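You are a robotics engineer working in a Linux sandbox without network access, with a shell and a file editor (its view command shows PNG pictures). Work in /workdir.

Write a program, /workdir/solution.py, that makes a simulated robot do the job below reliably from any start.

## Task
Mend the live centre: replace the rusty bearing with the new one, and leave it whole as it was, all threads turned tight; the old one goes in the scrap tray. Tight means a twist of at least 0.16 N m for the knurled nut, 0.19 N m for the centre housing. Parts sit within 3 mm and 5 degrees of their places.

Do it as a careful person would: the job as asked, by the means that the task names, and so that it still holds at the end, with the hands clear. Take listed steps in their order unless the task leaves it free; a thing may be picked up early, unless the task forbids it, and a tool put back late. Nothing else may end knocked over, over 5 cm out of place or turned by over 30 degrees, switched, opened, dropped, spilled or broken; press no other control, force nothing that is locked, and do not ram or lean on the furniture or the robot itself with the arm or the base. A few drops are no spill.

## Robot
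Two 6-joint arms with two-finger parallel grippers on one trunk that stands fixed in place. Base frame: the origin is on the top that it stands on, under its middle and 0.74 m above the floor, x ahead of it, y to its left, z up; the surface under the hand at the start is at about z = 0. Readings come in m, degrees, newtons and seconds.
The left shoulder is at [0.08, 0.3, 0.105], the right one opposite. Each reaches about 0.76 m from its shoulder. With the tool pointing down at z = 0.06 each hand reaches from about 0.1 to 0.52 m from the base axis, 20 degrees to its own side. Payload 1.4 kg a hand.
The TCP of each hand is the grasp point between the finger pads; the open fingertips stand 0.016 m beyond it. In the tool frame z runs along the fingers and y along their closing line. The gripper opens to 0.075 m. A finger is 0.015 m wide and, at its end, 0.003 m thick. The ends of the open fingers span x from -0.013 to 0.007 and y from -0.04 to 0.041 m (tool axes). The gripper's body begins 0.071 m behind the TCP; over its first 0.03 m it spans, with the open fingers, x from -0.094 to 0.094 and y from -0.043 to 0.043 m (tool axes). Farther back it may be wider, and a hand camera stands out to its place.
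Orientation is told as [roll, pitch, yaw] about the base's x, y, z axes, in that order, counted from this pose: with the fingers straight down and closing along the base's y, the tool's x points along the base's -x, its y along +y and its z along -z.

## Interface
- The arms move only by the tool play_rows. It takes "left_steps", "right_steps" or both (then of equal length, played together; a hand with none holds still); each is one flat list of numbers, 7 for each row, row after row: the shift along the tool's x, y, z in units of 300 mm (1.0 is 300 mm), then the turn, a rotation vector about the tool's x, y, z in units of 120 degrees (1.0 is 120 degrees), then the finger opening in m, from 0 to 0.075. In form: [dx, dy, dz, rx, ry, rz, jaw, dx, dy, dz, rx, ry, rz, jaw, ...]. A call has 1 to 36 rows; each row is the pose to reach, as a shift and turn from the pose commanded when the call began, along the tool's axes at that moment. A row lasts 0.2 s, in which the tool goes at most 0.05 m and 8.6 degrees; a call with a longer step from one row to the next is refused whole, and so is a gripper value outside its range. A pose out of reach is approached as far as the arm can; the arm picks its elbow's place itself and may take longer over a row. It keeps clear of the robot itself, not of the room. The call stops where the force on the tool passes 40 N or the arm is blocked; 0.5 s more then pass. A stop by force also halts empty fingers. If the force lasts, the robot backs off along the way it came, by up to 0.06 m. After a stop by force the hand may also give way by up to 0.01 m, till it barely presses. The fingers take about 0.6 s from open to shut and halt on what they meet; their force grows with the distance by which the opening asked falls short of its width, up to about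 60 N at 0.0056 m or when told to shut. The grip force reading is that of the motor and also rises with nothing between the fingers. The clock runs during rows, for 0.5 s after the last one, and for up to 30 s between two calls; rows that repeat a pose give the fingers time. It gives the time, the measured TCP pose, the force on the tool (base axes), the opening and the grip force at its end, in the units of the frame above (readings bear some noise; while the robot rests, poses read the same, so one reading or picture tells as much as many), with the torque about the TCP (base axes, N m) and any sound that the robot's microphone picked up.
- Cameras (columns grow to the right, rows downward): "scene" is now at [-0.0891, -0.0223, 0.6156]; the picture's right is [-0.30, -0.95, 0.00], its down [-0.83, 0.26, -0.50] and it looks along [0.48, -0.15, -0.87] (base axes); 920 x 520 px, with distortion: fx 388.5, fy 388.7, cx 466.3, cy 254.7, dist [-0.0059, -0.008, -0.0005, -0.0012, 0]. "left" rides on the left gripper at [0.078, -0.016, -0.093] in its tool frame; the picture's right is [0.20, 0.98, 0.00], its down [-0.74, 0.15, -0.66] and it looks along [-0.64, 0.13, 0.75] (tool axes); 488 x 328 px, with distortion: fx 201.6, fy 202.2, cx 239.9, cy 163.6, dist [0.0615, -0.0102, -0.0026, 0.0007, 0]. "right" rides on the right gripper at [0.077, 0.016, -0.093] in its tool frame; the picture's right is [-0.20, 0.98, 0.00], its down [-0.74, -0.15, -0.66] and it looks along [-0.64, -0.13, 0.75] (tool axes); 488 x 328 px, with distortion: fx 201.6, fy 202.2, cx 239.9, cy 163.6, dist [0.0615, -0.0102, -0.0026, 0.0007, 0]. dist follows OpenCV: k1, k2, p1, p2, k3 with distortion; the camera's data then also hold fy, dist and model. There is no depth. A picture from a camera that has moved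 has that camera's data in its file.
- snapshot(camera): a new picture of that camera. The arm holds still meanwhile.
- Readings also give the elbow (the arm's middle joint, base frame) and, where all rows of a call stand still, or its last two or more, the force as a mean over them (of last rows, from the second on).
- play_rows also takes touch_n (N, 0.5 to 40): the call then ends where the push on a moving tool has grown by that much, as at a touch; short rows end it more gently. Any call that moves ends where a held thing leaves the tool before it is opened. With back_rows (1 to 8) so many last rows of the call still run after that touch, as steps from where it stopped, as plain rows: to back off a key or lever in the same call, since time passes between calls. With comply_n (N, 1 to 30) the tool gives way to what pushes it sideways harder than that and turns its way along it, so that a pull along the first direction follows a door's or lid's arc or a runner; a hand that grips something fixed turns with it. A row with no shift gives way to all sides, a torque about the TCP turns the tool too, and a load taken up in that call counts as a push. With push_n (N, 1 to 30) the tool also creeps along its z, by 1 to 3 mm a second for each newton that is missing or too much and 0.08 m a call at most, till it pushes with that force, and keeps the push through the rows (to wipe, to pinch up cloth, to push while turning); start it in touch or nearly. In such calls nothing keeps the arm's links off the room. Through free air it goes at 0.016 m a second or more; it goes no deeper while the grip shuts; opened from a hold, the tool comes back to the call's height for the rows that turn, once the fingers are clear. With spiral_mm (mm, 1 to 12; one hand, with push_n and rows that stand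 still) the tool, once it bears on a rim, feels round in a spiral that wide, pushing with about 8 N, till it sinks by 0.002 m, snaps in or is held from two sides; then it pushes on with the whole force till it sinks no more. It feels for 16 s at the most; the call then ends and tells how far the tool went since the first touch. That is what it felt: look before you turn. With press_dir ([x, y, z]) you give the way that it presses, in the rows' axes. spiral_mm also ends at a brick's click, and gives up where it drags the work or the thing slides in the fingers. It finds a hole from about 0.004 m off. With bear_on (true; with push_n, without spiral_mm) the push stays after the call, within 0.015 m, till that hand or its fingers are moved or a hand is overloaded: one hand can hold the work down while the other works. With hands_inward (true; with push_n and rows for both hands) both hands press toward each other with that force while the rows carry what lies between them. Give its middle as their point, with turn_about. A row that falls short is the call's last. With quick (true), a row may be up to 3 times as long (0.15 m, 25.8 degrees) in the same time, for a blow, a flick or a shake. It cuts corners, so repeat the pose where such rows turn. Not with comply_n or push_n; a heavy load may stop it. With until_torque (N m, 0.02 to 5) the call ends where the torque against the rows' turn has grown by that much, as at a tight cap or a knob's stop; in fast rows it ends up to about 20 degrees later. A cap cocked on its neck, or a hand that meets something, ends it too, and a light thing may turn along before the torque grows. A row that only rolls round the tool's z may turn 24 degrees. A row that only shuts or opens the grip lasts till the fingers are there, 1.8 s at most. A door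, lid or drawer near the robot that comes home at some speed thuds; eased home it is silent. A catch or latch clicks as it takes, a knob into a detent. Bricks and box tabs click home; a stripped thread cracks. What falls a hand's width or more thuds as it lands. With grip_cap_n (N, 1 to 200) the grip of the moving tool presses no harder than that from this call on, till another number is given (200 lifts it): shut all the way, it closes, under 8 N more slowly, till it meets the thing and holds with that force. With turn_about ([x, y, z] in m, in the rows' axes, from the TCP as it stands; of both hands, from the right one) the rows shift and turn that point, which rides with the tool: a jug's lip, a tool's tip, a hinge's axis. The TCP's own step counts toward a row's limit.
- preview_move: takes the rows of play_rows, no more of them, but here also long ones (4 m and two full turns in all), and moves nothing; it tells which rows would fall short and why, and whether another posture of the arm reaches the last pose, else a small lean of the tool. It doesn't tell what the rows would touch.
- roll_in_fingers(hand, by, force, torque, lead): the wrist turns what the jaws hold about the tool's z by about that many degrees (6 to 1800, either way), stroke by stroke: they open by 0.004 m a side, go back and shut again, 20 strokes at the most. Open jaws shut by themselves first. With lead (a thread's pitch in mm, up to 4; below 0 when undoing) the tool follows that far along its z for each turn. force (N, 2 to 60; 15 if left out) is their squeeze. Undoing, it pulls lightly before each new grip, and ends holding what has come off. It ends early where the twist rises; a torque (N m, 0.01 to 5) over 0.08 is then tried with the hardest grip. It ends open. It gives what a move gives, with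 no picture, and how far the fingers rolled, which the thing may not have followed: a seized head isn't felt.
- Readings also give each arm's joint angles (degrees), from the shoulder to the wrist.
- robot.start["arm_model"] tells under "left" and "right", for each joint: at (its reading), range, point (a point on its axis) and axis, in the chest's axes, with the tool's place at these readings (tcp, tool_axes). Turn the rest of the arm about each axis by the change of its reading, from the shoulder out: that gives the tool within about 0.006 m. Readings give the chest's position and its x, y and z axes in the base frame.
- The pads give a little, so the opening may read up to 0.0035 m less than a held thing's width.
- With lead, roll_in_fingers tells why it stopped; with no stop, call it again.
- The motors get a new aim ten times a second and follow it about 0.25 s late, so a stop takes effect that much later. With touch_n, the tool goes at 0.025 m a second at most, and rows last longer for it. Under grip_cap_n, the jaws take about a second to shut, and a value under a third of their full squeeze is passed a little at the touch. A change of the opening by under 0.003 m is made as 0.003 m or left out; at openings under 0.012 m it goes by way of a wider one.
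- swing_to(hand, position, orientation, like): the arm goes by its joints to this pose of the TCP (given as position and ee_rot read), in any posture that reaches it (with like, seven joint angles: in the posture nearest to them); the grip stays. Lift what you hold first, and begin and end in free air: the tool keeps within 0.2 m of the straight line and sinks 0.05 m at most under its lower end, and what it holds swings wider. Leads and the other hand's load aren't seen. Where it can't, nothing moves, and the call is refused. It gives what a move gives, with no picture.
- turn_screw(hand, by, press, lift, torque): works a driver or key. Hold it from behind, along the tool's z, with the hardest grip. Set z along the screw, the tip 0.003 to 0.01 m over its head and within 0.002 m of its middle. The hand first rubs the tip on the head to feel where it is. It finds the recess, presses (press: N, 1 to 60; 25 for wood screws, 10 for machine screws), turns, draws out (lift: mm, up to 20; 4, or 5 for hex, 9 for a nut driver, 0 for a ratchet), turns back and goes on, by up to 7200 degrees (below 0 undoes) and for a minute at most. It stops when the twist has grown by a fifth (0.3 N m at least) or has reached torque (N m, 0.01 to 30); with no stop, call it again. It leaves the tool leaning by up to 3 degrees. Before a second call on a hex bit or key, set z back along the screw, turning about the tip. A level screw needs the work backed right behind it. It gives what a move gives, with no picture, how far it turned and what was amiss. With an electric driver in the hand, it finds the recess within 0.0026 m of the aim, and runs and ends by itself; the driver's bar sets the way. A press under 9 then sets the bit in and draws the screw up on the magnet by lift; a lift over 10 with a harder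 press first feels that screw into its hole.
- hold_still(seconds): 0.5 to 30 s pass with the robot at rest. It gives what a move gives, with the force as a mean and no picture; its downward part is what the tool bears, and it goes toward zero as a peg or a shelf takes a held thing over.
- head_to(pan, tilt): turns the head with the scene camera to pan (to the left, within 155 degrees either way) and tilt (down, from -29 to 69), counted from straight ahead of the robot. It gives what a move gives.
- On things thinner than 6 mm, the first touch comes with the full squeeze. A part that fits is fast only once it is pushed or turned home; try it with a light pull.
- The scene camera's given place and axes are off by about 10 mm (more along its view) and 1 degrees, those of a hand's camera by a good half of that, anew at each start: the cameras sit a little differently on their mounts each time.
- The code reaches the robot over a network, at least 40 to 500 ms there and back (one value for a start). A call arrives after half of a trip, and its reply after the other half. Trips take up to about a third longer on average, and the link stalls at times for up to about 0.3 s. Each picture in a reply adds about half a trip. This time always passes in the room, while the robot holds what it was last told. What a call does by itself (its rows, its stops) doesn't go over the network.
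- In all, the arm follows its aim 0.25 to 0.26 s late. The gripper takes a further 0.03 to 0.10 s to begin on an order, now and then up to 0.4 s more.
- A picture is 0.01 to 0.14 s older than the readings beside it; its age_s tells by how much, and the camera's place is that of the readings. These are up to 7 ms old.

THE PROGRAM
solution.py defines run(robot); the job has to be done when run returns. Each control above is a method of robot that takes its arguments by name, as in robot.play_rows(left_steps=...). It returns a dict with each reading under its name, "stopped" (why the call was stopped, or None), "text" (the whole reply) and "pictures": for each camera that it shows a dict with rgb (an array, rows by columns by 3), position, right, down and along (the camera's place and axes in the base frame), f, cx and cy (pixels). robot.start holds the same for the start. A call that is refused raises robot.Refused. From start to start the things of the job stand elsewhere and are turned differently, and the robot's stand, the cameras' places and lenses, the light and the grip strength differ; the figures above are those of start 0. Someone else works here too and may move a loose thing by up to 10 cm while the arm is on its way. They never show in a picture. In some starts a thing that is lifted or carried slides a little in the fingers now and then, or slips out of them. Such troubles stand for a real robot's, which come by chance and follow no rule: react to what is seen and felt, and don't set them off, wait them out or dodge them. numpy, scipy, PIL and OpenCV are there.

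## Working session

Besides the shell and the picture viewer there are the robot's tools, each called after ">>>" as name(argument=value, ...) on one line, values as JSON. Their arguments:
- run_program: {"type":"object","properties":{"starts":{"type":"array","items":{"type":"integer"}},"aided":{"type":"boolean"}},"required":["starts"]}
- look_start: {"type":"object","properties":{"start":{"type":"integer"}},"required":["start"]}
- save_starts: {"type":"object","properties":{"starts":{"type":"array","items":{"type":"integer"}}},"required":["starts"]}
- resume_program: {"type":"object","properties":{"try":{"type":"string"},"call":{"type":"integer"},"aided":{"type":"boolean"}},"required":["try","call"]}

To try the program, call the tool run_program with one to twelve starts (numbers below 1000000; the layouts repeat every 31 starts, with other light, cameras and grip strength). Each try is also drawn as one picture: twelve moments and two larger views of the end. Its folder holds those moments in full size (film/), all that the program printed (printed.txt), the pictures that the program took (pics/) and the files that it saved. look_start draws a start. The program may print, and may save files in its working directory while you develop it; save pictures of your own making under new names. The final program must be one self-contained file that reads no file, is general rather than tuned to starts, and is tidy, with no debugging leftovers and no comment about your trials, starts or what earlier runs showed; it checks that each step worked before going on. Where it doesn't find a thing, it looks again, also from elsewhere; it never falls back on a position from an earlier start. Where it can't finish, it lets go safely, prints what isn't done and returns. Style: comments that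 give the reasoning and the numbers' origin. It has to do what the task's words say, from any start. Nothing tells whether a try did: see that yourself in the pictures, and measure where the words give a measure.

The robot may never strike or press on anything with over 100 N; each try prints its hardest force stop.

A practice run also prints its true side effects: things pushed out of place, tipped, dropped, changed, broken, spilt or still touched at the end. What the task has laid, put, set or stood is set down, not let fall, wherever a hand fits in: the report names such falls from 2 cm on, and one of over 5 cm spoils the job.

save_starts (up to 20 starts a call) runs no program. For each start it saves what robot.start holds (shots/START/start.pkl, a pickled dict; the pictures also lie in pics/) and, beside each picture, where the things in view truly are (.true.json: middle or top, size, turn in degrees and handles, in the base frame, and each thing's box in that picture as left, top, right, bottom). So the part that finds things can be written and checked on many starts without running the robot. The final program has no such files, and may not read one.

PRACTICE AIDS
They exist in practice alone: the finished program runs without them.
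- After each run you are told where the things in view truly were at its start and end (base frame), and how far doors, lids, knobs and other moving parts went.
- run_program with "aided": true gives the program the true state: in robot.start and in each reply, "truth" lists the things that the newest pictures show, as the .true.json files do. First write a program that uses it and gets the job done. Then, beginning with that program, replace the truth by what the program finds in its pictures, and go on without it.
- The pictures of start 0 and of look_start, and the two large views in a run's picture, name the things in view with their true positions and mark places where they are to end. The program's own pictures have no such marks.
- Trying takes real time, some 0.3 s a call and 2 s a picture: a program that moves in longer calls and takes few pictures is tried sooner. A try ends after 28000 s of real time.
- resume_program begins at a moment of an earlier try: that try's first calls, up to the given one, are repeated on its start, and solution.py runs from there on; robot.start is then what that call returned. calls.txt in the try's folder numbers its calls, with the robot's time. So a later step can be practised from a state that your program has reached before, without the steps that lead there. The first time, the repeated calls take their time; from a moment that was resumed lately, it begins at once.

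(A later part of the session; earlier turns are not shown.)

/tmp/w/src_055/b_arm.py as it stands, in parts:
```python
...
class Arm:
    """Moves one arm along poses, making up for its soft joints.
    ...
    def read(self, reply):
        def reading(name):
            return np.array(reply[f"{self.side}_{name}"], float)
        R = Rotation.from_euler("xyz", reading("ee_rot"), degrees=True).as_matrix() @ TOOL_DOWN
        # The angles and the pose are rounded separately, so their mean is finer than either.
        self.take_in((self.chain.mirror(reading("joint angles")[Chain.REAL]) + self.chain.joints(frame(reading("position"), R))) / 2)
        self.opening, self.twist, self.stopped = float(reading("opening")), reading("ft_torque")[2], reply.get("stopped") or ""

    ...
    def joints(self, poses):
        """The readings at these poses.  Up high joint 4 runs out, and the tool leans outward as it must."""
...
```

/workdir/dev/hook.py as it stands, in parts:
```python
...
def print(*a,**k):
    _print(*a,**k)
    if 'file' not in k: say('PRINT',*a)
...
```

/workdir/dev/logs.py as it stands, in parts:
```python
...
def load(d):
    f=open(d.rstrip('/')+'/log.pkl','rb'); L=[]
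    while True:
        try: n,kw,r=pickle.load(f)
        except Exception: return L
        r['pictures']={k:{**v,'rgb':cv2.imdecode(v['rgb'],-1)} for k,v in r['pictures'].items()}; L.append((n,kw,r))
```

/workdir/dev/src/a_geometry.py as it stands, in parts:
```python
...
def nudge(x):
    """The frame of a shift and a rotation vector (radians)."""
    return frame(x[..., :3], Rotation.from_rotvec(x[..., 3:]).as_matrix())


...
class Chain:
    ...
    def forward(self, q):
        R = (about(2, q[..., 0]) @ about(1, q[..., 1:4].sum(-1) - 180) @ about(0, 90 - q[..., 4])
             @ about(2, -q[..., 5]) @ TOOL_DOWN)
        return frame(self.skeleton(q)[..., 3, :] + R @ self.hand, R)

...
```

```bash
cd /workdir; grep -n "stopped" runs/057_start178/out.txt | grep -v torque | cut -c1-420; sed -n 1,22p runs/057_start178/out.txt | cut -c1-260; for s in 184 187; do grep -n -B3 -A3 "force" runs/057_start$s/out.txt | cut -c1-330; done
```

```text
23:PRINT Looking again: the arm was stopped on its way.
352:    #168 t=307.9 play_ r n=3 p=[139.1, -155.8, 80.6] e=[0.6, 0.3, 47.0] F=[-0.5, 0.1, 1.9] Tz=0.04 o=0.0243 g=32.9 ['stopped in row 2 (right hand): the held thing left the tool; the commanded pose is now the measured one']
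  fingers left [0.97: o0.97 c0.94 t1.00] [-0.007, -0.0036, 0.0103, -0.0006, -0.0023, 0.0009]
  fingers right [0.99: o0.99 c0.97 t1.00] [-0.0042, 0.0021, 0.0081, -0.0003, -0.0025, 0.0008]
  feet [1.00: o1.00 c0.98 t1.00] [-0.0009, -0.0021, 0.0029, 0.0089, -0.0008, -0.0117]
  fixture [1.00: o1.00 c0.97 t0.98] [0.1402, -0.1599, -0.0004, 0.044] 
  leaflet [0.98: o0.98 c0.96 t0.80] [0.4213, -0.1896, 0.0011, -97.7006]
    #1 t=2.5 swing l n=0 p=[399.8, 291.8, 117.5] e=[-1.1, -0.3, 0.4] F=[-0.1, -0.5, 0.7] Tz=-0.02 o=0.0751 g=0.0 
        T new bearing [0.215, -0.172, 0.006] tilt 0 z [0.0, 0.011]
        T centre housing [0.14, -0.16, 0.124] tilt 0 z [0.046, 0.202]
        T leaflet [0.44, -0.192, 0.133] tilt 0 z [0.0, 0.265]
        T scrap tray [0.15, -0.49, 0.013] tilt 0 z [0.0, 0.025]
    #2 t=5.1 play_ l n=9 p=[271.0, 289.4, 415.6] e=[-1.3, -66.2, -1.7] F=[0.6, 1.3, -0.2] Tz=-0.01 o=0.04 g=0.2 
    #3 t=6.0 swing r n=0 p=[307.2, -293.3, 124.6] e=[1.1, 0.3, -0.6] F=[-1.1, 0.2, -0.5] Tz=0.02 o=0.0751 g=0.0 
    #4 t=8.6 play_ r n=9 p=[275.0, -297.5, 413.0] e=[-0.2, -65.8, 0.8] F=[0.6, 0.0, -2.7] Tz=-0.05 o=0.04 g=0.0 
    #5 t=10.1 head_ r n=0 p=[275.1, -297.5, 413.3] e=[-0.3, -65.9, 0.8] F=[0.3, 1.3, -2.6] Tz=-0.05 o=0.04 g=0.0 
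    #6 snapshot scene
  feet [1.00: o1.00 c0.97 t1.00] [0.0003, -0.0023, 0.0023, 0.0094, -0.0019, -0.0115]
  fixture [1.00: o1.00 c0.98 t0.89] [0.1405, -0.1602, -0.0006, 0.1799] 
  leaflet [1.00: o1.00 c0.97 t0.84] [0.4205, -0.1901, 0.0019, -97.6736]
  tray [1.00: o1.00 c0.87 t0.90] [0.1497, -0.4908, -0.0041, 91.9751]
  spy new bearing [0.54: o0.54 c0.40 t0.52] [0.215, -0.171, 0.0, -0.0] tint [ 0.05 -0.57 -0.11]
  stance yaw_rel -50 tilt 10 room 34
    #7 t=14.1 play_ r n=9 p=[192.5, -214.3, 308.8] e=[15.2, -50.6, -8.0] F=[1.0, 0.3, 1.6] Tz=0.05 o=0.04 g=0.2 ['right hand out of reach, approached as far as the arm can: row 4 (row 4: joint 4 at its end (1 is at the shoulder); short by 0.034 m and 8.0 degre
936-    #424 t=668.5 play_ r n=5 p=[185.9, -103.3, 180.9] e=[4.9, -34.1, 53.4] F=[0.8, 2.0, -3.1] Tz=-0.01 o=0.0224 g=59.2 
937-        T centre housing [0.19, -0.106, 0.136] tilt 1 z [0.057, 0.214]
938-  stage 0.056 residual [-2.08 -0.31  2.84]
939:    #425 t=669.7 play_ r n=4 p=[185.0, -105.7, 172.2] e=[4.4, -32.5, 53.7] F=[-1.1, 1.0, -0.5] Tz=-0.06 o=0.0221 g=59.2 ['stopped in row 3 (right hand): the force on the tool passed its limit at 40 N (the readings are from after the stop); the commanded pose is now the measured one']
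940-        T centre housing [0.19, -0.11, 0.129] tilt 0 z [0.051, 0.207]
941-  touch: over 0.2 depth 5 side [-1.3  -3.23]
942-  stage 0.051 residual [-1.3  -3.23  0.15]
412-  loose new bearing [1.00: o1.00 c1.00 t0.54] [0.2235, 0.2841, 0.0004, 0.0004, 0.0025] off [-1.76  6.12  0.34] tint [-0.46 -1.16 -0.09]
413-    #198 t=383.4 play_ l n=5 p=[225.5, 283.2, 22.4] e=[-2.5, 0.3, 92.6] F=[-0.2, -1.3, 1.3] Tz=0.02 o=0.0529 g=0.1 
414-    #199 t=384.8 play_ l n=3 p=[224.9, 281.6, 26.1] e=[-2.8, 0.3, 92.9] F=[0.3, 0.2, -1.5] Tz=-0.04 o=0.0529 g=0.1 
415:    #200 t=386.2 play_ l n=4 p=[223.7, 281.7, 19.5] e=[-2.4, 0.5, 93.0] F=[-0.7, 0.9, 4.2] Tz=0.05 o=0.0529 g=0.0 ['stopped in row 4 (left hand): the force on the tool passed its limit at 40 N (the readings are from after the stop); the commanded pose is now the measured one']
416-  touch: over 2.2 depth 5 side [-1.49 -0.05]
417-    #201 t=387.1 swing l n=0 p=[223.7, 281.4, 19.6] e=[-2.4, 0.5, 92.9] F=[-0.6, 0.4, 1.2] Tz=0.01 o=0.0529 g=0.1 
418-    #202 t=389.3 play_ l n=3 p=[223.8, 282.1, 20.1] e=[-3.3, 0.4, 92.9] F=[2.6, 0.3, 0.8] Tz=0.01 o=0.0331 g=32.9 
```

```bash
cd /workdir; for s in 182 186; do grep -n -B32 "nut is tight" runs/057_start$s/out.txt | grep -v "wound off" | cut -c1-240; done
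```

```text
813-    #358 t=586.6 play_ r n=3 p=[184.8, -104.3, 133.6] e=[-0.8, 2.0, 175.4] F=[-0.3, -3.9, -0.1] Tz=0.05 o=0.0288 g=42.2 
814-    #359 t=589.7 play_ r n=12 p=[192.1, -103.1, 130.8] e=[3.7, -2.4, -47.2] F=[0.5, 2.2, 1.1] Tz=-0.37 o=0.0283 g=40.7 ['stopped in row 12 (right hand): the torque grew by the amount asked; the commanded pose is now the measured one']
815-  stroke turned 0.29 by -223 stopped in row 12 (right hand): the torque grew by the amount asked; the commanded pose is now the measured one
816-    #360 t=590.5 swing r n=0 p=[192.3, -103.0, 130.9] e=[3.9, -2.5, -46.4] F=[0.4, 1.1, -0.4] Tz=0.05 o=0.0283 g=40.7 
817-    #361 t=593.2 play_ r n=9 p=[182.1, -101.2, 129.7] e=[-2.0, -1.4, 83.2] F=[1.7, 2.9, 0.8] Tz=-0.04 o=0.0475 g=0.0 
819-    #362 t=595.0 play_ r n=3 p=[182.3, -101.5, 129.7] e=[-1.9, -1.4, 83.7] F=[2.3, 1.8, 0.0] Tz=-0.03 o=0.0288 g=46.3 
820-    #363 t=596.2 play_ r n=15 p=[184.3, -101.4, 129.2] e=[-1.8, -1.3, 80.3] F=[-0.4, 1.6, 1.3] Tz=-0.15 o=0.0288 g=46.7 ['stopped in row 4 (right hand): the torque grew by the amount asked; the commanded pose is now the measured one']
821-  stroke turned 0.29 by -3 stopped in row 4 (right hand): the torque grew by the amount asked; the commanded pose is now the measured one
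822-    #364 t=597.0 swing r n=0 p=[184.4, -101.4, 129.1] e=[-1.8, -1.3, 80.2] F=[-0.7, 0.7, -0.1] Tz=-0.08 o=0.0288 g=46.8 
823-    #365 t=599.0 play_ r n=7 p=[185.6, -101.3, 128.6] e=[-1.5, -1.5, 67.4] F=[-0.9, -1.4, -0.5] Tz=0.24 o=0.0283 g=43.8 
824-  stroke turned 0.27 by -13 
825-    #366 t=601.5 play_ r n=9 p=[188.0, -105.1, 134.1] e=[-1.8, 1.9, 175.5] F=[0.1, 2.5, 1.0] Tz=-0.02 o=0.0473 g=0.0 
827-    #367 t=603.1 play_ r n=3 p=[187.7, -104.9, 132.2] e=[-0.9, 1.9, 175.6] F=[0.0, -4.8, -0.6] Tz=0.15 o=0.0288 g=41.8 
828-    #368 t=604.1 play_ r n=12 p=[183.2, -104.1, 132.2] e=[-1.2, 0.6, 164.9] F=[-0.4, 1.0, 2.4] Tz=-0.28 o=0.0281 g=38.2 ['stopped in row 2 (right hand): the torque grew by the amount asked; the commanded pose is now the measured one']
829-  stroke turned 0.25 by -11 stopped in row 2 (right hand): the torque grew by the amount asked; the commanded pose is now the measured one
830-    #369 t=604.9 swing r n=0 p=[183.0, -104.0, 132.0] e=[-1.2, 0.6, 168.0] F=[0.9, 0.6, 0.5] Tz=0.29 o=0.0281 g=38.3 
831-    #370 t=607.2 play_ r n=7 p=[185.7, -102.7, 130.0] e=[-2.0, -1.3, 82.7] F=[-1.6, -1.7, -2.1] Tz=0.05 o=0.047 g=0.1 
833-    #371 t=608.8 play_ r n=3 p=[183.9, -101.8, 129.2] e=[-2.3, -1.5, 82.7] F=[2.7, 2.5, 1.2] Tz=-0.06 o=0.0286 g=45.9 
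834-    #372 t=610.1 play_ r n=15 p=[184.1, -102.1, 128.8] e=[-1.7, -0.7, 78.1] F=[0.7, 1.0, 0.3] Tz=-0.19 o=0.0283 g=45.8 ['stopped in row 4 (right hand): the torque grew by the amount asked; the commanded pose is now the measured one']
835-  stroke turned 0.24 by -4 stopped in row 4 (right hand): the torque grew by the amount asked; the commanded pose is now the measured one
836-    #373 t=610.9 swing r n=0 p=[184.1, -102.1, 128.8] e=[-1.7, -0.8, 78.0] F=[0.3, -1.0, 0.2] Tz=-0.1 o=0.0283 g=45.7 
837-    #374 t=612.8 play_ r n=7 p=[185.4, -100.9, 128.7] e=[-1.5, -1.8, 65.7] F=[1.4, 2.2, 1.7] Tz=0.27 o=0.0281 g=44.1 
838-  stroke turned 0.22 by -12 
839-    #375 t=614.2 play_ r n=3 p=[187.0, -101.0, 128.7] e=[-1.7, -2.0, 65.4] F=[0.7, 1.4, 1.0] Tz=-0.02 o=0.0502 g=0.1 
840-  swing [ 150. -115.  125.    0.]
841-    #376 t=615.6 play_ r n=4 p=[186.9, -100.3, 131.1] e=[-1.4, -2.5, 50.6] F=[-0.4, -0.4, -2.1] Tz=0.01 o=0.0502 g=0.2 
842-    #377 snapshot right
843-  fixture [1.00: o1.00 c1.00 t0.84]  [-0.39  0.45 -0.4   2.24 -1.77 -4.65 11.08 -3.06  0.2   0.1  -0.34] shift [ 0.08  0.45  0.02 -0.08  0.12]
844-    #378 t=617.0 play_ r n=3 p=[185.7, -99.0, 154.3] e=[-1.4, -2.5, 50.8] F=[-0.9, -2.0, -2.7] Tz=0.04 o=0.0502 g=0.1 
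845:PRINT The knurled nut is tight: it stood a twist of 0.27 N m.
900-        T knurled nut [0.14, -0.16, 0.122] tilt 0 z [0.116, 0.128]
901-  stroke turned 1.43 by -143 
902-    #407 t=652.5 play_ r n=11 p=[148.0, -169.9, 132.6] e=[4.1, 0.0, 134.1] F=[1.4, 1.1, 1.3] Tz=-0.02 o=0.0479 g=0.0 
904-    #408 t=654.3 play_ r n=3 p=[149.6, -168.1, 132.1] e=[3.2, 0.1, 133.9] F=[1.9, 2.4, 2.2] Tz=0.02 o=0.0284 g=42.1 
905-    #409 t=656.4 play_ r n=8 p=[145.3, -173.0, 132.4] e=[-2.6, 2.1, -9.3] F=[2.2, -0.2, 0.2] Tz=0.09 o=0.0281 g=41.3 
906-  stroke turned 1.05 by -143 
907-    #410 t=659.4 play_ r n=11 p=[150.5, -170.5, 132.8] e=[3.9, 0.4, 133.8] F=[1.2, 1.5, 0.4] Tz=-0.05 o=0.0472 g=0.0 
909-    #411 t=661.2 play_ r n=3 p=[150.6, -169.8, 132.8] e=[3.7, 0.5, 134.4] F=[1.1, 2.2, 2.9] Tz=0.0 o=0.0284 g=41.8 
910-    #412 t=663.4 play_ r n=8 p=[144.3, -172.6, 132.9] e=[-2.4, 2.6, -9.2] F=[2.1, -0.6, 0.2] Tz=0.06 o=0.0284 g=41.2 
911-  stroke turned 0.66 by -143 
912-    #413 t=666.3 play_ r n=11 p=[148.8, -170.2, 132.0] e=[4.1, 0.0, 134.0] F=[1.1, 0.6, 1.3] Tz=-0.03 o=0.0472 g=0.0 
914-    #414 t=668.1 play_ r n=3 p=[150.5, -168.8, 131.5] e=[3.4, 0.1, 134.0] F=[0.6, 1.7, 4.1] Tz=0.04 o=0.0288 g=41.3 
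915-    #415 t=670.2 play_ r n=8 p=[142.3, -172.4, 133.0] e=[-0.1, 4.3, 20.0] F=[-2.3, 0.7, 2.2] Tz=-0.26 o=0.0284 g=39.8 ['stopped in row 8 (right hand): the torque grew by the amount asked; the commanded pose is now the measured one']
916-  stroke turned 0.35 by -114 stopped in row 8 (right hand): the torque grew by the amount asked; the commanded pose is now the measured one
917-    #416 t=671.0 swing r n=0 p=[142.7, -172.8, 132.9] e=[0.3, 4.4, 22.0] F=[0.9, 0.5, -0.9] Tz=0.26 o=0.0284 g=39.8 
918-    #417 t=673.1 play_ r n=7 p=[148.7, -172.5, 133.4] e=[2.7, 3.0, 88.7] F=[1.4, 2.1, 1.8] Tz=-0.06 o=0.0475 g=0.1 
920-    #418 t=675.1 play_ r n=3 p=[150.2, -172.9, 133.2] e=[2.3, 3.1, 89.1] F=[3.1, 2.6, 1.5] Tz=-0.05 o=0.0288 g=41.9 
921-    #419 t=676.4 play_ r n=15 p=[149.3, -172.1, 133.6] e=[2.7, 3.7, 84.5] F=[-0.2, 0.1, 0.5] Tz=-0.14 o=0.0288 g=41.6 ['stopped in row 4 (right hand): the torque grew by the amount asked; the commanded pose is now the measured one']
922-  stroke turned 0.35 by -4 stopped in row 4 (right hand): the torque grew by the amount asked; the commanded pose is now the measured one
923-    #420 t=677.1 swing r n=0 p=[149.5, -172.1, 133.5] e=[2.7, 3.7, 84.4] F=[0.4, 0.4, 0.2] Tz=-0.08 o=0.0288 g=41.8 
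924-    #421 t=679.1 play_ r n=7 p=[148.9, -171.0, 133.5] e=[2.7, 3.4, 72.1] F=[2.1, -1.2, -5.6] Tz=0.27 o=0.0284 g=40.2 
925-  stroke turned 0.32 by -12 
926-    #422 t=680.5 play_ r n=3 p=[149.3, -170.7, 133.6] e=[2.2, 3.2, 72.2] F=[0.6, 0.8, -0.8] Tz=0.04 o=0.0504 g=0.0 
927-  swing [145. -75.  70.   0.]
928-    #423 t=681.5 play_ r n=2 p=[149.0, -171.1, 133.8] e=[1.5, 3.5, 64.2] F=[-0.5, 0.1, -1.8] Tz=0.01 o=0.0504 g=0.2 
929-    #424 snapshot right
930-  fixture [1.00: o1.00 c0.98 t0.84]  [ -0.04   0.28  -0.23  -3.57   0.57   4.   -13.52  -4.12   1.53  -0.29  -0.75] shift [-0.16 -0.77  0.35 -0.08 -0.08]
931-    #425 t=682.9 play_ r n=3 p=[148.4, -172.9, 158.9] e=[1.8, 1.2, 64.0] F=[0.3, 0.5, -0.9] Tz=-0.05 o=0.0504 g=0.1 
932:PRINT The knurled nut is tight: it stood a twist of 0.27 N m.
```

```bash
cd /workdir; sed -n 22,30p runs/057_start178/out.txt | cut -c1-900; grep -c "as far as the arm can" runs/05[3-7]_*/out.txt | grep -v ":0"; python3 - <<'E'
import sys; sys.path[:0]=['/workdir/dev','/workdir/dev/src']
import builtins; builtins.say=lambda *a:None
from logs import load
from b_arm import *
np.set_printoptions(precision=2,suppress=True,linewidth=200)
L=load('/workdir/runs/057_start178')
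class R: start=L[0][2]
arm=Arm(R,'right')
print(arm.chain.limits)
for l in L[4:9]:
    print(l[0],l[2].get('right_joint angles'))
kw=L[7][1]; rows=np.array(kw['right_steps']).reshape(-1,7)
arm.read(L[4][2]); M=arm.chain.forward(arm.q)
for r in rows: print(arm.chain.joints(M@nudge(np.r_[r[:3]*0.3,r[3:6]*np.radians(120)])))
E
```

```text
    #7 t=14.1 play_ r n=9 p=[192.5, -214.3, 308.8] e=[15.2, -50.6, -8.0] F=[1.0, 0.3, 1.6] Tz=0.05 o=0.04 g=0.2 ['right hand out of reach, approached as far as the arm can: row 4 (row 4: joint 4 at its end (1 is at the shoulder); short by 0.034 m and 8.0 degrees)']
PRINT Looking again: the arm was stopped on its way.
  stance yaw_rel 60 tilt 10 room 30
    #8 t=15.0 swing r n=0 p=[192.3, -215.9, 308.3] e=[15.5, -50.5, -9.2] F=[-0.5, 0.5, 0.6] Tz=-0.03 o=0.04 g=0.1 
    #9 t=17.6 play_ r n=10 p=[186.2, -243.0, 171.9] e=[-15.1, -9.8, 122.5] F=[1.5, -0.9, 1.8] Tz=-0.01 o=0.04 g=0.1 
    #10 snapshot right
  fixture [1.00: o1.00 c0.97 t0.84]  [ 0.27  0.41  0.3   0.18  0.46  1.65  2.55 -4.45  1.97 -0.2  -0.8 ] shift [ 0.18 -5.54  1.12 -1.43 -0.62]
=== centre housing: park
  stance yaw_rel -10 tilt 35 room 31
runs/055_start159/out.txt:1
runs/057_start178/out.txt:1
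[[-148.  -88.    2.  -88.    2. -118.]
 [ 173.  118.  175.   88.  178.  118.]]
play_rows [0.9, -30.2, 0.0, 74.1, 70.3, 90.4, 0.1]
head_to [0.9, -30.2, 0.0, 74.1, 70.2, 90.4, 0.0]
snapshot None
play_rows [60.7, -39.3, 0.0, 93.5, 85.7, 126.8, 47.6]
swing_to [60.8, -39.3, 0.0, 93.5, 86.3, 127.4, 48.8]
[  2.26 -39.24  86.17  67.09  93.28   2.6 ]
[ 27.49 -45.03  94.29  73.08 114.81  15.83]
[ 54.43 -35.66  90.23  88.49 129.68  42.72]
[ 68.62 -43.45 100.71  88.49 125.93  63.88]
[ 77.45 -47.1  107.83  88.08 117.81  76.32]
[ 83.15 -49.55 114.71  87.45 107.43  82.98]
[ 86.73 -49.91 120.93  86.79  98.11  84.75]
[ 90.19 -43.18 121.93  86.45  96.77  80.15]
[ 90.19 -43.18 121.93  86.45  96.77  80.15]
```

```bash
cd /workdir; cp -r dev/src /tmp/w/src_057; python3 dev/build.py final; python3 -m pyflakes solution.py 2>&1 | head; grep -n "say(\|#DEV\|keep_view\|open(\|import " solution.py; sed -n 45,170p dev/src/a_geometry.py
```

```text
2126 lines
python3.13: No module named pyflakes
8:from contextlib import suppress
9:from dataclasses import dataclass
11:import cv2
12:import numpy as np
13:from scipy.spatial import KDTree
14:from scipy.spatial.transform import Rotation


def cosd(a):
    return np.cos(np.radians(a))


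def atand(y, x):
    return np.degrees(np.arctan2(y, x))


def wrap(a):
    return (a + 180) % 360 - 180


def norm(v):
    return np.linalg.norm(v, axis=-1)


def stack(*columns):
    return np.stack(np.broadcast_arrays(*columns), -1).astype(float)


def lattice(*axes):
    """All combinations of the given values, one to a row."""
    return stack(*np.meshgrid(*axes, indexing="ij")).reshape(-1, len(axes))


def about(axis, angle):
    """Rotation matrices about x (0), y (1) or z (2)."""
    i, j = (axis + 1) % 3, (axis + 2) % 3
    R = np.zeros(np.shape(angle) + (3, 3))
    R[..., axis, axis] = 1
    R[..., i, i] = R[..., j, j] = cosd(angle)
    R[..., j, i] = sind(angle)
    R[..., i, j] = -sind(angle)
    return R


def frame(p, R=np.eye(3)):
    M = np.zeros(np.broadcast_shapes(np.shape(p)[:-1], R.shape[:-2]) + (4, 4))
    M[..., :3, :3], M[..., :3, 3], M[..., 3, 3] = R, p, 1
    return M


def inverse(M):
    return np.linalg.inv(M)


def apply(M, points):
    return points @ np.swapaxes(M[..., :3, :3], -1, -2) + M[..., None, :3, 3]


def nudge(x):
    """The frame of a shift and a rotation vector (radians)."""
    return frame(x[..., :3], Rotation.from_rotvec(x[..., 3:]).as_matrix())


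def nudge_of(M):
    return np.concatenate([M[..., :3, 3], Rotation.from_matrix(M[..., :3, :3]).as_rotvec()], -1)


def tool_frame(pose):
    return frame(pose[..., :3], about(2, pose[..., 3]) @ about(1, -pose[..., 4]) @ TOOL_DOWN)


def pose_of(M):
    return np.r_[M[:3, 3], atand(-M[0, 1], M[1, 1]), atand(-M[2, 0], -M[2, 2])]


def moved(pose, by=(0, 0, 0), yaw=0):
    return pose + np.r_[by, yaw, 0]


class Chain:
    """Closed-form kinematics of one arm, from robot.start["arm_model"].

    Joints 2 to 4 bend in the upright plane that joint 1 turns; 5 and 6 cross in the wrist.
    The left arm's angles are mirrored so that one set of formulas serves both.
    """
    REAL = [0, 1, 3, 4, 5, 6]               # the third of the seven readings is no joint
    MIDDLE = np.array([0, 0, 0, 0, 90, 0])

    def __init__(self, model, chest):
        points = np.array(model["point"])[self.REAL] + chest
        axes = np.array(model["axis"])[self.REAL]
        self.sign = np.where([1, 0, 0, 0, 1, 1], axes[0, 2], 1)
        self.limits = np.sort(self.mirror(np.array(model["range"])[self.REAL].T), 0)
        wrist = points[5] + axes[5] * ((points[4] - points[5]) @ axes[5])
        self.base = np.r_[points[0, :2], points[1, 2]]
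        self.out = norm(points[1] - self.base)
        self.links = norm(np.diff([*points[1:4], wrist], axis=0))
        at = self.mirror(np.array(model["at"])[self.REAL])
        forearm = points[3] - points[2]
        self.crook = at[1] + at[2] - atand(norm(forearm[:2]), forearm[2])
        self.hand = np.array(model["tool_axes"]) @ (np.array(model["tcp"]) + chest - wrist)

    def mirror(self, q):
        return (q - self.MIDDLE) * self.sign + self.MIDDLE

    def skeleton(self, q):
        """Shoulder, elbow, end of the forearm and wrist."""
        lean = np.cumsum(q[..., 1:4], -1) - [0, self.crook, 0]
        sums = np.triu(np.ones((4, 4)))[1:] * self.links[:, None]
        r = self.out + sind(lean) @ sums
        return self.base + stack(r * cosd(q[..., :1]), r * sind(q[..., :1]), cosd(lean) @ sums)

    def forward(self, q):
        R = (about(2, q[..., 0]) @ about(1, q[..., 1:4].sum(-1) - 180) @ about(0, 90 - q[..., 4])
             @ about(2, -q[..., 5]) @ TOOL_DOWN)
        return frame(self.skeleton(q)[..., 3, :] + R @ self.hand, R)

    def joints(self, M):
        """The elbow-up angles for these tool frames; a stretched arm where they are too far."""
        upper, fore, last = self.links
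        wrist = M[..., :3, 3] - M[..., :3, :3] @ self.hand - self.base
        turn = atand(wrist[..., 1], wrist[..., 0])
        R = about(2, -turn) @ M[..., :3, :3] @ TOOL_DOWN
        lean = 180 + atand(R[..., 0, 2], R[..., 2, 2])
        r = norm(wrist[..., :2]) - self.out - last * sind(lean)
        z = wrist[..., 2] - last * cosd(lean)
        bend = np.degrees(np.arccos(np.clip((r * r + z * z - upper ** 2 - fore ** 2) / (2 * upper * fore), -1, 1)))
        shoulder = atand(r, z) - atand(fore * sind(bend), upper + fore * cosd(bend))
        return stack(turn, shoulder, bend + self.crook, lean - shoulder - bend - self.crook,
                     90 + np.degrees(np.arcsin(R[..., 1, 2])), -atand(R[..., 1, 0], R[..., 1, 1]))
```

```bash
cd /workdir; cat dev/src/d_vision.py; sed -n 140,250p dev/src/e_things.py
```

```text
from c_space import *


# ---------------------------------------------------------------- seeing

# What an outline point expects: any change, a darker or a lighter inside, bare table outside,
# or the thing's own hue inside.
ANY, DARK, LIGHT, TABLE, HUE = 0, 1, -1, 2, 3
# A tint is the log of a colour over the table's, as lightness, red against blue, and green.
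# Taken so, it is the same under every light and colour cast.
TINT_AXES = np.array([[1 / 3, 1 / 3, 1 / 3], [1, 0, -1], [-0.5, 1, -0.5]], np.float32)


def likeness(tints, tint, slack):
    return np.exp(-0.5 * (((tints - np.float32(tint)) / np.float32(slack)) ** 2).sum(-1))


class View:
    """A picture with the frame of its camera."""

    def __init__(self, picture):
        axes, _, turn = np.linalg.svd(np.array([picture[k] for k in ("right", "down", "along")], float).T)
        self.frame = frame(np.array(picture["position"], float), axes @ turn)
        self.focal = np.array([picture["f"], picture.get("fy", picture["f"])])
        self.centre = np.array([picture["cx"], picture["cy"]])
        self.lens = picture.get("dist", [0] * 5)
        self.rgb = cv2.GaussianBlur(picture["rgb"].astype(np.float32), (0, 0), 0.6)
        self.tints = np.log(cv2.GaussianBlur(self.rgb, (0, 0), 0.6) + 8) @ TINT_AXES.T
        self.layers = np.dstack([self.tints, np.zeros_like(self.tints[..., 0])])    # fourth: is it table?
        self.open = np.ones(self.rgb.shape[:2], np.float32)                         # 0 behind the hand

    @property
    def gap(self):
        """How many pixels beside a ring's edge its colours are taken; from the head's height it shows smaller."""
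        return 1.5 if self.frame[2, 3] > 0.5 else 2.5

    def pixels(self, points):
        """Where points of the camera's frame show."""
        depth = np.maximum(points[..., 2], 1e-3)
        x, y = points[..., 0] / depth, points[..., 1] / depth
        k1, k2, p1, p2, k3 = self.lens
        r = np.minimum(x * x + y * y, 3)
        gain = 1 + r * (k1 + r * (k2 + r * k3))
        return stack(x * gain + 2 * p1 * x * y + p2 * (r + 2 * x * x),
                     y * gain + 2 * p2 * x * y + p1 * (r + 2 * y * y)) * self.focal + self.centre

    def project(self, points):
        return self.pixels(apply(inverse(self.frame), points))

    def sample(self, image, pixels):
        flat = pixels.reshape(-1, 2).astype(np.float32)
        rows = np.resize(flat, (len(flat) // 1000 + 1, 1000, 2))    # remap wants a picture's shape
        values = cv2.remap(image, rows, None, cv2.INTER_LINEAR, borderMode=cv2.BORDER_CONSTANT)
        return values.reshape(-1, *image.shape[2:])[:len(flat)].reshape(pixels.shape[:-1] + image.shape[2:])

    def shows(self, pixels):
        return self.sample(cv2.erode(self.open, np.ones((5, 5)), borderValue=0), pixels) > 0.5

    def hide(self, points):
        """Marks the hull of these points of the camera's frame as hidden."""
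        cv2.fillConvexPoly(self.open, cv2.convexHull(self.pixels(points).clip(-4e3, 4e3).astype(np.int32)), 0)

    def learn_table(self, points, usual=None):
        """Takes the table's colour from points of which most lie on it; too few leave the usual one."""
        pixels = self.project(points)
        pixels = pixels[self.shows(pixels)][:150]
        self.table = np.median(self.sample(self.tints, pixels), 0) if len(pixels) > 15 or usual is None else usual
        self.layers[..., :3] = self.tints - self.table
        self.layers[..., 3] = likeness(self.layers[..., :3], (-0.15, -0.01, 0), (0.55, 0.10, 0.055))

    def outline(self, placed, edges):
        """The pixels of outline points and their outward normals in the picture."""
        at, along, out = (self.pixels(apply(placed, edges[:, :3] + 1e-4 * step))
                          for step in (0, edges[:, 3:6], edges[:, 6:9]))
        normal = (along - at)[..., ::-1] * [1, -1]
        normal *= (np.sign(((out - at) * normal).sum(-1)) / (norm(normal) + 1e-12))[..., None]
        return at, normal

    def nearest_edges(self, at, normal, kind, hue, reach):
        """How many pixels along each normal the best edge lies, and how strong it is."""
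        t = np.arange(-reach - 1, reach + 1.01, 0.5)
        line, beside = at[:, None] + normal[:, None] * t[:, None], (normal[:, ::-1] * [1, -1])[:, None]
        profile = sum(self.sample(self.rgb, line + k * beside) for k in (-1, 0, 1)) / 3
        slope, t, kind = profile[:, 2:] - profile[:, :-2], t[2:-2], kind[:, None]
        rise = np.select([np.abs(kind) == 1, kind == HUE], [kind * slope.mean(-1), -slope @ (hue @ TINT_AXES)], np.sqrt((slope ** 2).mean(-1)))
        before, peak, after = rise[:, :-2], rise[:, 1:-1], rise[:, 2:]
        merit = np.sqrt(np.maximum(peak, 0)) * np.exp(-(t / reach) ** 2) * (peak >= before) * (peak > after)
        best = np.arange(len(at)), merit.argmax(1)
        shift = t[best[1]] + 0.25 * (before - after)[best] / np.minimum((before - 2 * peak + after)[best], -1e-6)
        found = (merit[best] > 0) & (peak[best] > 2.5)                  # grain stays below 2.5 grey levels
        return np.where(found, shift, 0), np.where(found, peak[best], 0)


def straight(a, b, out, n, kind, margin=0.08):
    """Outline points, as rows of place, direction, outward direction and kind."""
    a, b = np.array(a, float), np.array(b, float)
    return np.c_[a + (b - a) * np.linspace(margin, 1 - margin, n)[:, None], np.tile([*(b - a) / norm(b - a), *out, kind], (n, 1))]


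def circle(radius, z, n, first=0, last=None):
    angles = np.linspace(first, first + 360 - 360 / n if last is None else last, n)
    return stack(radius * cosd(angles), radius * sind(angles), z)


def arc(radius, z, first, last, n, kind, out=(1, 0)):
    radial = circle(1, 0, n, first, last)
    return np.c_[radial * radius + z * UP, np.cross(UP, radial), radial * out[0] + UP * out[1], np.full(n, kind)]


def flanks(eye, radius, bottom, top, n, kind, taper=0.0):
    angle = np.degrees(np.arccos(radius / max(norm(eye[:2]), radius)))
    return np.vstack([straight(e * radius + UP * bottom, e * (radius - taper) + UP * top, e, n, kind)
                      for e in circle(1, 0, 2, -angle, angle)])


def box_outline(eye, half, top, bottom, n, kind):
    """Against its ground a box shows the lower edges of its near sides and the upper of the others."""
    sides = []
    for k, out in enumerate(circle(1, 0, 4)):
        middle = out * half[k % 2] + UP * (bottom if eye @ out > half[k % 2] else top)
        along = np.cross(UP, out) * half[1 - k % 2]
        sides.append(straight(middle - along, middle + along, out, n, kind))
    return np.vstack(sides)


def unhidden(edges, eye, blocks):
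    rays = edges[:, None, :3] + (eye - edges[:, None, :3]) * np.linspace(0.02, 0.6, 30)[:, None]
    return edges[distances(rays, blocks).min((1, 2)) > 0]


@dataclass
class Shape:
    """How a thing looks: its outline as seen from an eye point, and spots of a known tint."""
    outline: callable
    spots: np.ndarray = None
    tint: tuple = (0, 0, 0)
    slack: tuple = (0.5, 0.3, 0.15)
    round: bool = False

    @property
    def hue(self):
        return np.r_[0, self.tint[1:]] / max(norm(self.tint[1:]), 1e-6)

    def facing(self, placed):
        """A round thing's frame is turned so that its x points to the camera."""
        if not self.round:
            return placed
        eye = -(placed[..., None, :3, 3] @ placed[..., :3, :3])[..., 0, :]
        return placed @ frame(np.zeros(3), about(2, atand(eye[..., 1], eye[..., 0])))


@dataclass
class Match:
    values: np.ndarray
    doubt: np.ndarray
    outline: float                          # the share of the outline that lies on an edge
    contrast: float                         # 1 if all of it parts the colours that it should
    colour: float                           # 1 if all spots have the right tint

    def __str__(self):  #DEV
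        return f"[{self.merit:.2f}: o{self.outline:.2f} c{self.contrast:.2f} t{self.colour:.2f}] {np.round(self.values, 4).tolist()}"  #DEV
  #DEV
    @property
    def merit(self):
        return min(self.outline, 1.5 * self.contrast, 2 * self.colour)

    @property
    def total(self):                        # ranks matches, where the merit only passes or fails them
        return self.outline + self.contrast + 2 * self.colour


def colour_score(view, shape, placed):
    if shape.spots is None:
        return np.ones(placed.shape[:-2])
    pixels = view.pixels(apply(placed, shape.spots))
    shown = view.shows(pixels)
    like = likeness(view.sample(view.layers, pixels)[..., :3], shape.tint, shape.slack)
    return (like * shown).sum(-1) / np.maximum(shown.sum(-1), len(shape.spots) / 2)


def contrast_score(view, shape, edges, placed, gap):
    at, normal = view.outline(placed, edges)
    step = view.sample(view.layers, at + gap * normal) - view.sample(view.layers, at - gap * normal)
    kind, shown = edges[:, 9], view.shows(at)
    score = np.select([kind == TABLE, kind == ANY, kind == HUE],
                      [step[..., 3] / 0.8, norm(step[..., :3]) / 0.5, -step[..., :3] @ shape.hue / (0.55 * norm(shape.tint[1:]) + 1e-6)],
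                      kind * step[..., 0] / 0.5)
    return (score.clip(-1, 1) * shown).sum(-1) / np.maximum(shown.sum(-1), len(edges) / 2)


def match(view, shape, place, guess, doubt, gap=3.0, tries=600):
    """Fits a shape to the picture; place(values) gives its frames in the camera's.

    A random search within the doubt (a covariance, or deviations) finds it to a pixel or two;
    least squares on the nearest edges, weighed against the guess, then settles it.
    """
    doubt = np.diag(np.square(doubt)) if np.ndim(doubt) == 1 else doubt
    values, trust, root = np.array(guess, float), np.linalg.inv(doubt), np.linalg.cholesky(doubt)

    def edges_at(values):
        return shape.outline(inverse(shape.facing(place(values)))[:3, 3])

    for scale, share in ((1.3, 1), (0.5, 0.8), (0.2, 0.6)):
        some = values + scale * RANDOM.normal(size=(int(tries * share ** 2), len(values))) @ root.T
        some[0] = values
        placed = shape.facing(place(some))
        score = contrast_score(view, shape, edges_at(values), placed, max(gap * share, 1.3)) + 0.5 * colour_score(view, shape, placed)
        values = some[np.argmax(score - 0.006 * ((some - guess) @ trust * (some - guess)).sum(1))]
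    for reach in (gap + 0.5, gap, 2, 1.5, 1.5):
        edges = edges_at(values)
        at, normal = view.outline(shape.facing(place(values)), edges)
        shown = view.shows(at)
        shift, strength = view.nearest_edges(at, normal, edges[:, 9], shape.hue, reach)
        # Neighbours err alike, so an outline counts as 40 points good to half a pixel.
        weight = shown * np.minimum(strength / 10, 1) / (1 + (shift / (0.25 * reach + 0.1)) ** 2) * 40 / len(edges) / 0.25
        steps = 1e-3 * np.sqrt(np.diag(doubt))
        shifted = view.pixels(apply(shape.facing(place(values + np.diag(steps))), edges[:, :3]))
        slopes = ((shifted - at) * normal).sum(-1) / steps[:, None]
        after = np.linalg.inv(slopes * weight @ slopes.T + trust)
        values = values + after @ (slopes * weight @ shift - trust @ (values - guess))
    placed, on_edge = shape.facing(place(values)), (np.abs(shift) < 0.8) & (strength > 0) & shown
    view.drawn = getattr(view, "drawn", []) + [(at[shown], on_edge[shown])]  #DEV
    return Match(values, after, on_edge.sum() / max(shown.sum(), len(edges) / 2),
                 float(contrast_score(view, shape, edges, placed, gap)), float(colour_score(view, shape, placed)))


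def standing(view):
    """place() for things that stand upright at [x, y, z, yaw]."""
    return lambda v: inverse(view.frame) @ frame(v[..., :3], about(2, v[..., 3]))


def sweep(view, shape, places, doubt, gap=2.0, keep=3):
    """The best match among many [x, y, z, yaw]; they are sifted by colour, then by outline."""
    place, edges = standing(view), shape.outline(np.array([0.2 * shape.round, 0, 0.5]))
    ground = edges[edges[:, 9] == TABLE][::3]
    ground = ground[:, :3] + (0.006 + 1.5 * doubt[0]) * ground[:, 6:9] if len(ground) else shape.spots * [2.3, 2.3, 0]

    def sift(some):
        placed = shape.facing(place(some))
        return colour_score(view, shape, placed) * view.sample(view.layers[..., 3], view.pixels(apply(placed, ground))).mean(-1)

    colour = np.concatenate([sift(some) for some in np.array_split(places, len(places) // 20000 + 1)])
    order = np.argsort(-colour)[:2000]
    places = places[order]
    score = contrast_score(view, shape, edges, shape.facing(place(places)), gap + 0.5) + colour[order]
    matches = []
    for _ in range(keep):
        best = places[np.argmax(score)]
        matches.append(match(view, shape, place, best, doubt, gap, tries=300))
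        score[norm(places[:, :2] - best[:2]) < 0.02] = -9
    return max(matches, key=lambda m: m.total)
            return np.vstack([flanks(eye, r, low, high, 8, DARK), arc(r, low, -70, 70, 14, DARK, (0, -1)),
                              arc(r, high, -70, 70, 14, DARK, (0, 1)), arc(0.0096, self.height, 100, 260, 8, ANY, (0.7, 0.7)),
                              flanks(eye, 0.0116, self.BODY + 0.01, self.height, 8, ANY, 0.0017)])
        spots = np.vstack([circle(r, z, 5, -60, 60) for z in (low + 0.007, high - 0.007)])
        return Shape(outline, spots, self.tint, round=True)


def parts():
    """The housing, the rings from the top down as the leaflet shows them, and the new bearing."""
    return [Housing("centre housing", 0.0235, 0.156, 0.046, (-1.0, -0.1, -0.03), turns=3.3),
            Part("knurled nut", 0.0147, 0.012, 0.115, (-0.8, -0.36, -0.09), turns=6.1),
            Part("green seal", 0.014, 0.008, 0.106, (-0.3, -0.47, 0.45)),
            Part("red bearing", 0.016, 0.009, 0.097, (-0.25, 0.38, -0.35), band=(0.0105, 0.0133)),
            Part("distance ring", 0.012, 0.008, 0.089, (-0.9, -0.3, -0.08)),
            Part("thrust race", 0.016, 0.012, 0.077, (-0.1, -0.3, -0.07), band=(0.0082, 0.0158), drop=0.0027),
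            Part("brass spacer", 0.013, 0.014, 0.063, (-0.2, 0.8, 0.22)),
            Part("rusty bearing", 0.0175, 0.011, 0.052, (-0.8, 0.25, -0.1)),
            Part("new bearing", 0.0175, 0.011, 0.052, (-0.2, -0.82, -0.11), band=(0.0106, 0.0148), mounted=False)]


def rummage(view, part, places):
    """The best match of a part that has come to rest anyhow, at one of these places."""
    shape, eye, turned_over = part.tumbled_shape(), view.frame[:3, 3], frame(part.height * UP, about(0, 180))

    def place(values):                      # a ring's two faces are alike, so the one that shows counts as its top
        M = inverse(view.frame) @ part.lying(values)
        return np.where((part.reversible & (facing_share(M) < 0))[..., None, None], M @ turned_over, M)

    def facing_share(M):
        return (-(M[..., :3, 2] * M[..., :3, 3]).sum(-1) - part.waist) / norm(M[..., :3, 3])

    def edge_on(M):                         # seen so, a ring is a box, and fits on any straight edge
        return part.reversible & (facing_share(M) < 0.3)

    # Every lie is tried on the rays to the 300 places where its colour stands out most.
    places = places[::1 if part.reversible else 5] + part.radius / 2 * UP
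    like = likeness(view.layers[..., :3], shape.tint, shape.slack) * view.open * (1 - view.layers[..., 3])
    inner, outer = (view.sample(like, view.pixels(apply(inverse(view.frame), places)[:, None] + circle(k * part.radius, 0, 12))).mean(-1)
                    for k in (0.75, 1.7))
    rays, lies = places[np.argsort(0.6 * outer - inner)[:300]] - eye, np.c_[np.zeros((len(part.LIES), 2)), part.LIES]
    heights = apply(part.lying(lies), part.waist * UP[None])[:, 0, 2]
    guesses = (lies + (eye + rays[:, None] * ((heights - eye[2]) / rays[:, 2:])[..., None]) @ np.diag([1, 1, 0, 0, 0])[:3]).reshape(-1, 5)
    placed = shape.facing(place(guesses))
    score = (contrast_score(view, shape, shape.outline(np.array([0.1, 0, 0.1])), placed, view.gap) + colour_score(view, shape, placed)
             - 0.15 * edge_on(placed) - 0.05 * guesses[:, 3:].any(1))
    matches = []
    for _ in range(6):
        best = guesses[score.argmax()]
        matches.append(match(view, shape, place, best, [0.002, 0.002, 0.004, 0.15, 0.15], view.gap, tries=400))
        matches[-1].outline -= 0.2 * edge_on(place(matches[-1].values))
        score[(norm(guesses[:, :2] - best[:2]) < 0.012) & (norm(guesses[:, 3:] - best[3:]) < 0.3)] = -9
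    return max(matches, key=lambda m: 2 * m.merit + m.outline + m.contrast + m.colour)


def fixture_outline(eye):
    """The dark plate and the bright top of the clamp, where the live centre does not hide them."""
    column = [block((0, 0), radius=0.026, top=0.14), block((0, 0), radius=0.013, top=0.2)]
    clamp = block((0, 0), CLAMP, 0.002, CLAMP_TOP + 0.001)
    return np.vstack([unhidden(box_outline(eye, PLATE, PLATE_TOP, 0, 16, TABLE), eye, column + [clamp]),
                      unhidden(box_outline(eye, CLAMP, CLAMP_TOP, CLAMP_TOP, 10, LIGHT), eye, column)])


def on_leaflet(across, up):
    """A point of the leaflet's front, whose frame has its y pointing away from the reader."""
    return stack(across * LEAFLET[0], (2 * up - 1) * LEAFLET[1], up * LEAFLET_TOP)


def leaflet_outline(eye):
    edges = [straight(on_leaflet(-1, 0), on_leaflet(1, 0), (0, -1, 0), 24, TABLE, 0.02)]
    for side in (-1, 1):                    # seen from beyond its end, a side stands before the foot
        kind = LIGHT if side * eye[0] > LEAFLET[0] else TABLE
        edges.append(straight(on_leaflet(side, 0), on_leaflet(side, 0.55), (side, 0, 0), 12, kind))
    return np.vstack(edges)


def feet_outline(eye):
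    """The robot's two foot plates, without the stretches that the arms hide."""
    edges = box_outline(eye, FOOT, 0.002, 0.002, 20, TABLE)
    edges = edges[(edges[:, 1] > 0.05) | (edges[:, 0] < -0.03) & (edges[:, 1] < -0.04)]
    edges[:, :2] += (0.06, -0.3)
    return np.vstack([edges, edges * [1, -1, 1, 1, -1, 1, 1, -1, 1, 1]])


def finger_points(opening, side, points):
    """Points of a finger, given in mm with y counted from its pad."""
    return (np.array(points) / 1000 + [0, opening / 2, 0]) * [1, side, 1]


def fingers_outline(opening):
    edges = []
    for side in (-1, 1):
        tip, pad, heel, back, knee, root = finger_points(opening, side, [
            (5.1, 2.8, 16), (5.1, 0, 16), (-7.7, 0, 16), (-42.8, 1.5, -25), (5.1, 7.6, -10.9), (5.1, 21.9, -45)])
        out = np.array([0, side, 0])
        edges += [straight(tip, knee, out, 10, DARK), straight(knee, root, out, 14, DARK), straight(tip, pad, UP, 3, DARK, 0.35),
                  straight(pad, heel, -out, 4, DARK, 0.25), straight(heel, back, -out, 14, DARK)]
    return np.vstack(edges)


FINGER_HULLS = ([(5, 3, 16), (5, 0, 16), (-8, 0, 16), (5, 7.6, -11), (-43, 1.5, -25), (5, 0, -25)],
                [(5, 7.6, -11), (5, 0, -11), (-43, 1.5, -25), (6, 30, -60), (6, 0, -60), (-60, 3, -60)],
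                [(-70, -40, -60), (-70, 20, -60), (10, 20, -60), (10, -40, -60), (20, 20, -100), (20, -40, -100)])
FIXTURE = Shape(fixture_outline, lattice([-0.03, 0, 0.03], [-0.052, 0.052], [PLATE_TOP]) * [0.8, 0.9, 1], (-0.7, -0.37, -0.08))
SCRAP_TRAY = Shape(lambda eye: box_outline(eye, np.subtract(TRAY, 0.0015), TRAY_TOP, 0.002, 10, TABLE),
                   lattice([-0.048, 0, 0.048], [-0.034, 0, 0.034], [0.015]), (-0.3, 0.85, -0.15), (0.5, 0.35, 0.15))
LEAFLET_FRONT = Shape(leaflet_outline, on_leaflet(*lattice(np.linspace(-0.93, 0.93, 8), [0.03, 0.3, 0.65]).T), (0.35, -0.2, -0.05), (0.35, 0.13, 0.08))
```

```bash
cd /workdir; cp solution.py /tmp/w/final_058.py; python3 -c "import ast;ast.parse(open('solution.py').read())"; md5sum solution.py
```

```text
10d67c243857dee12ed787e3ed66a86f  solution.py
```

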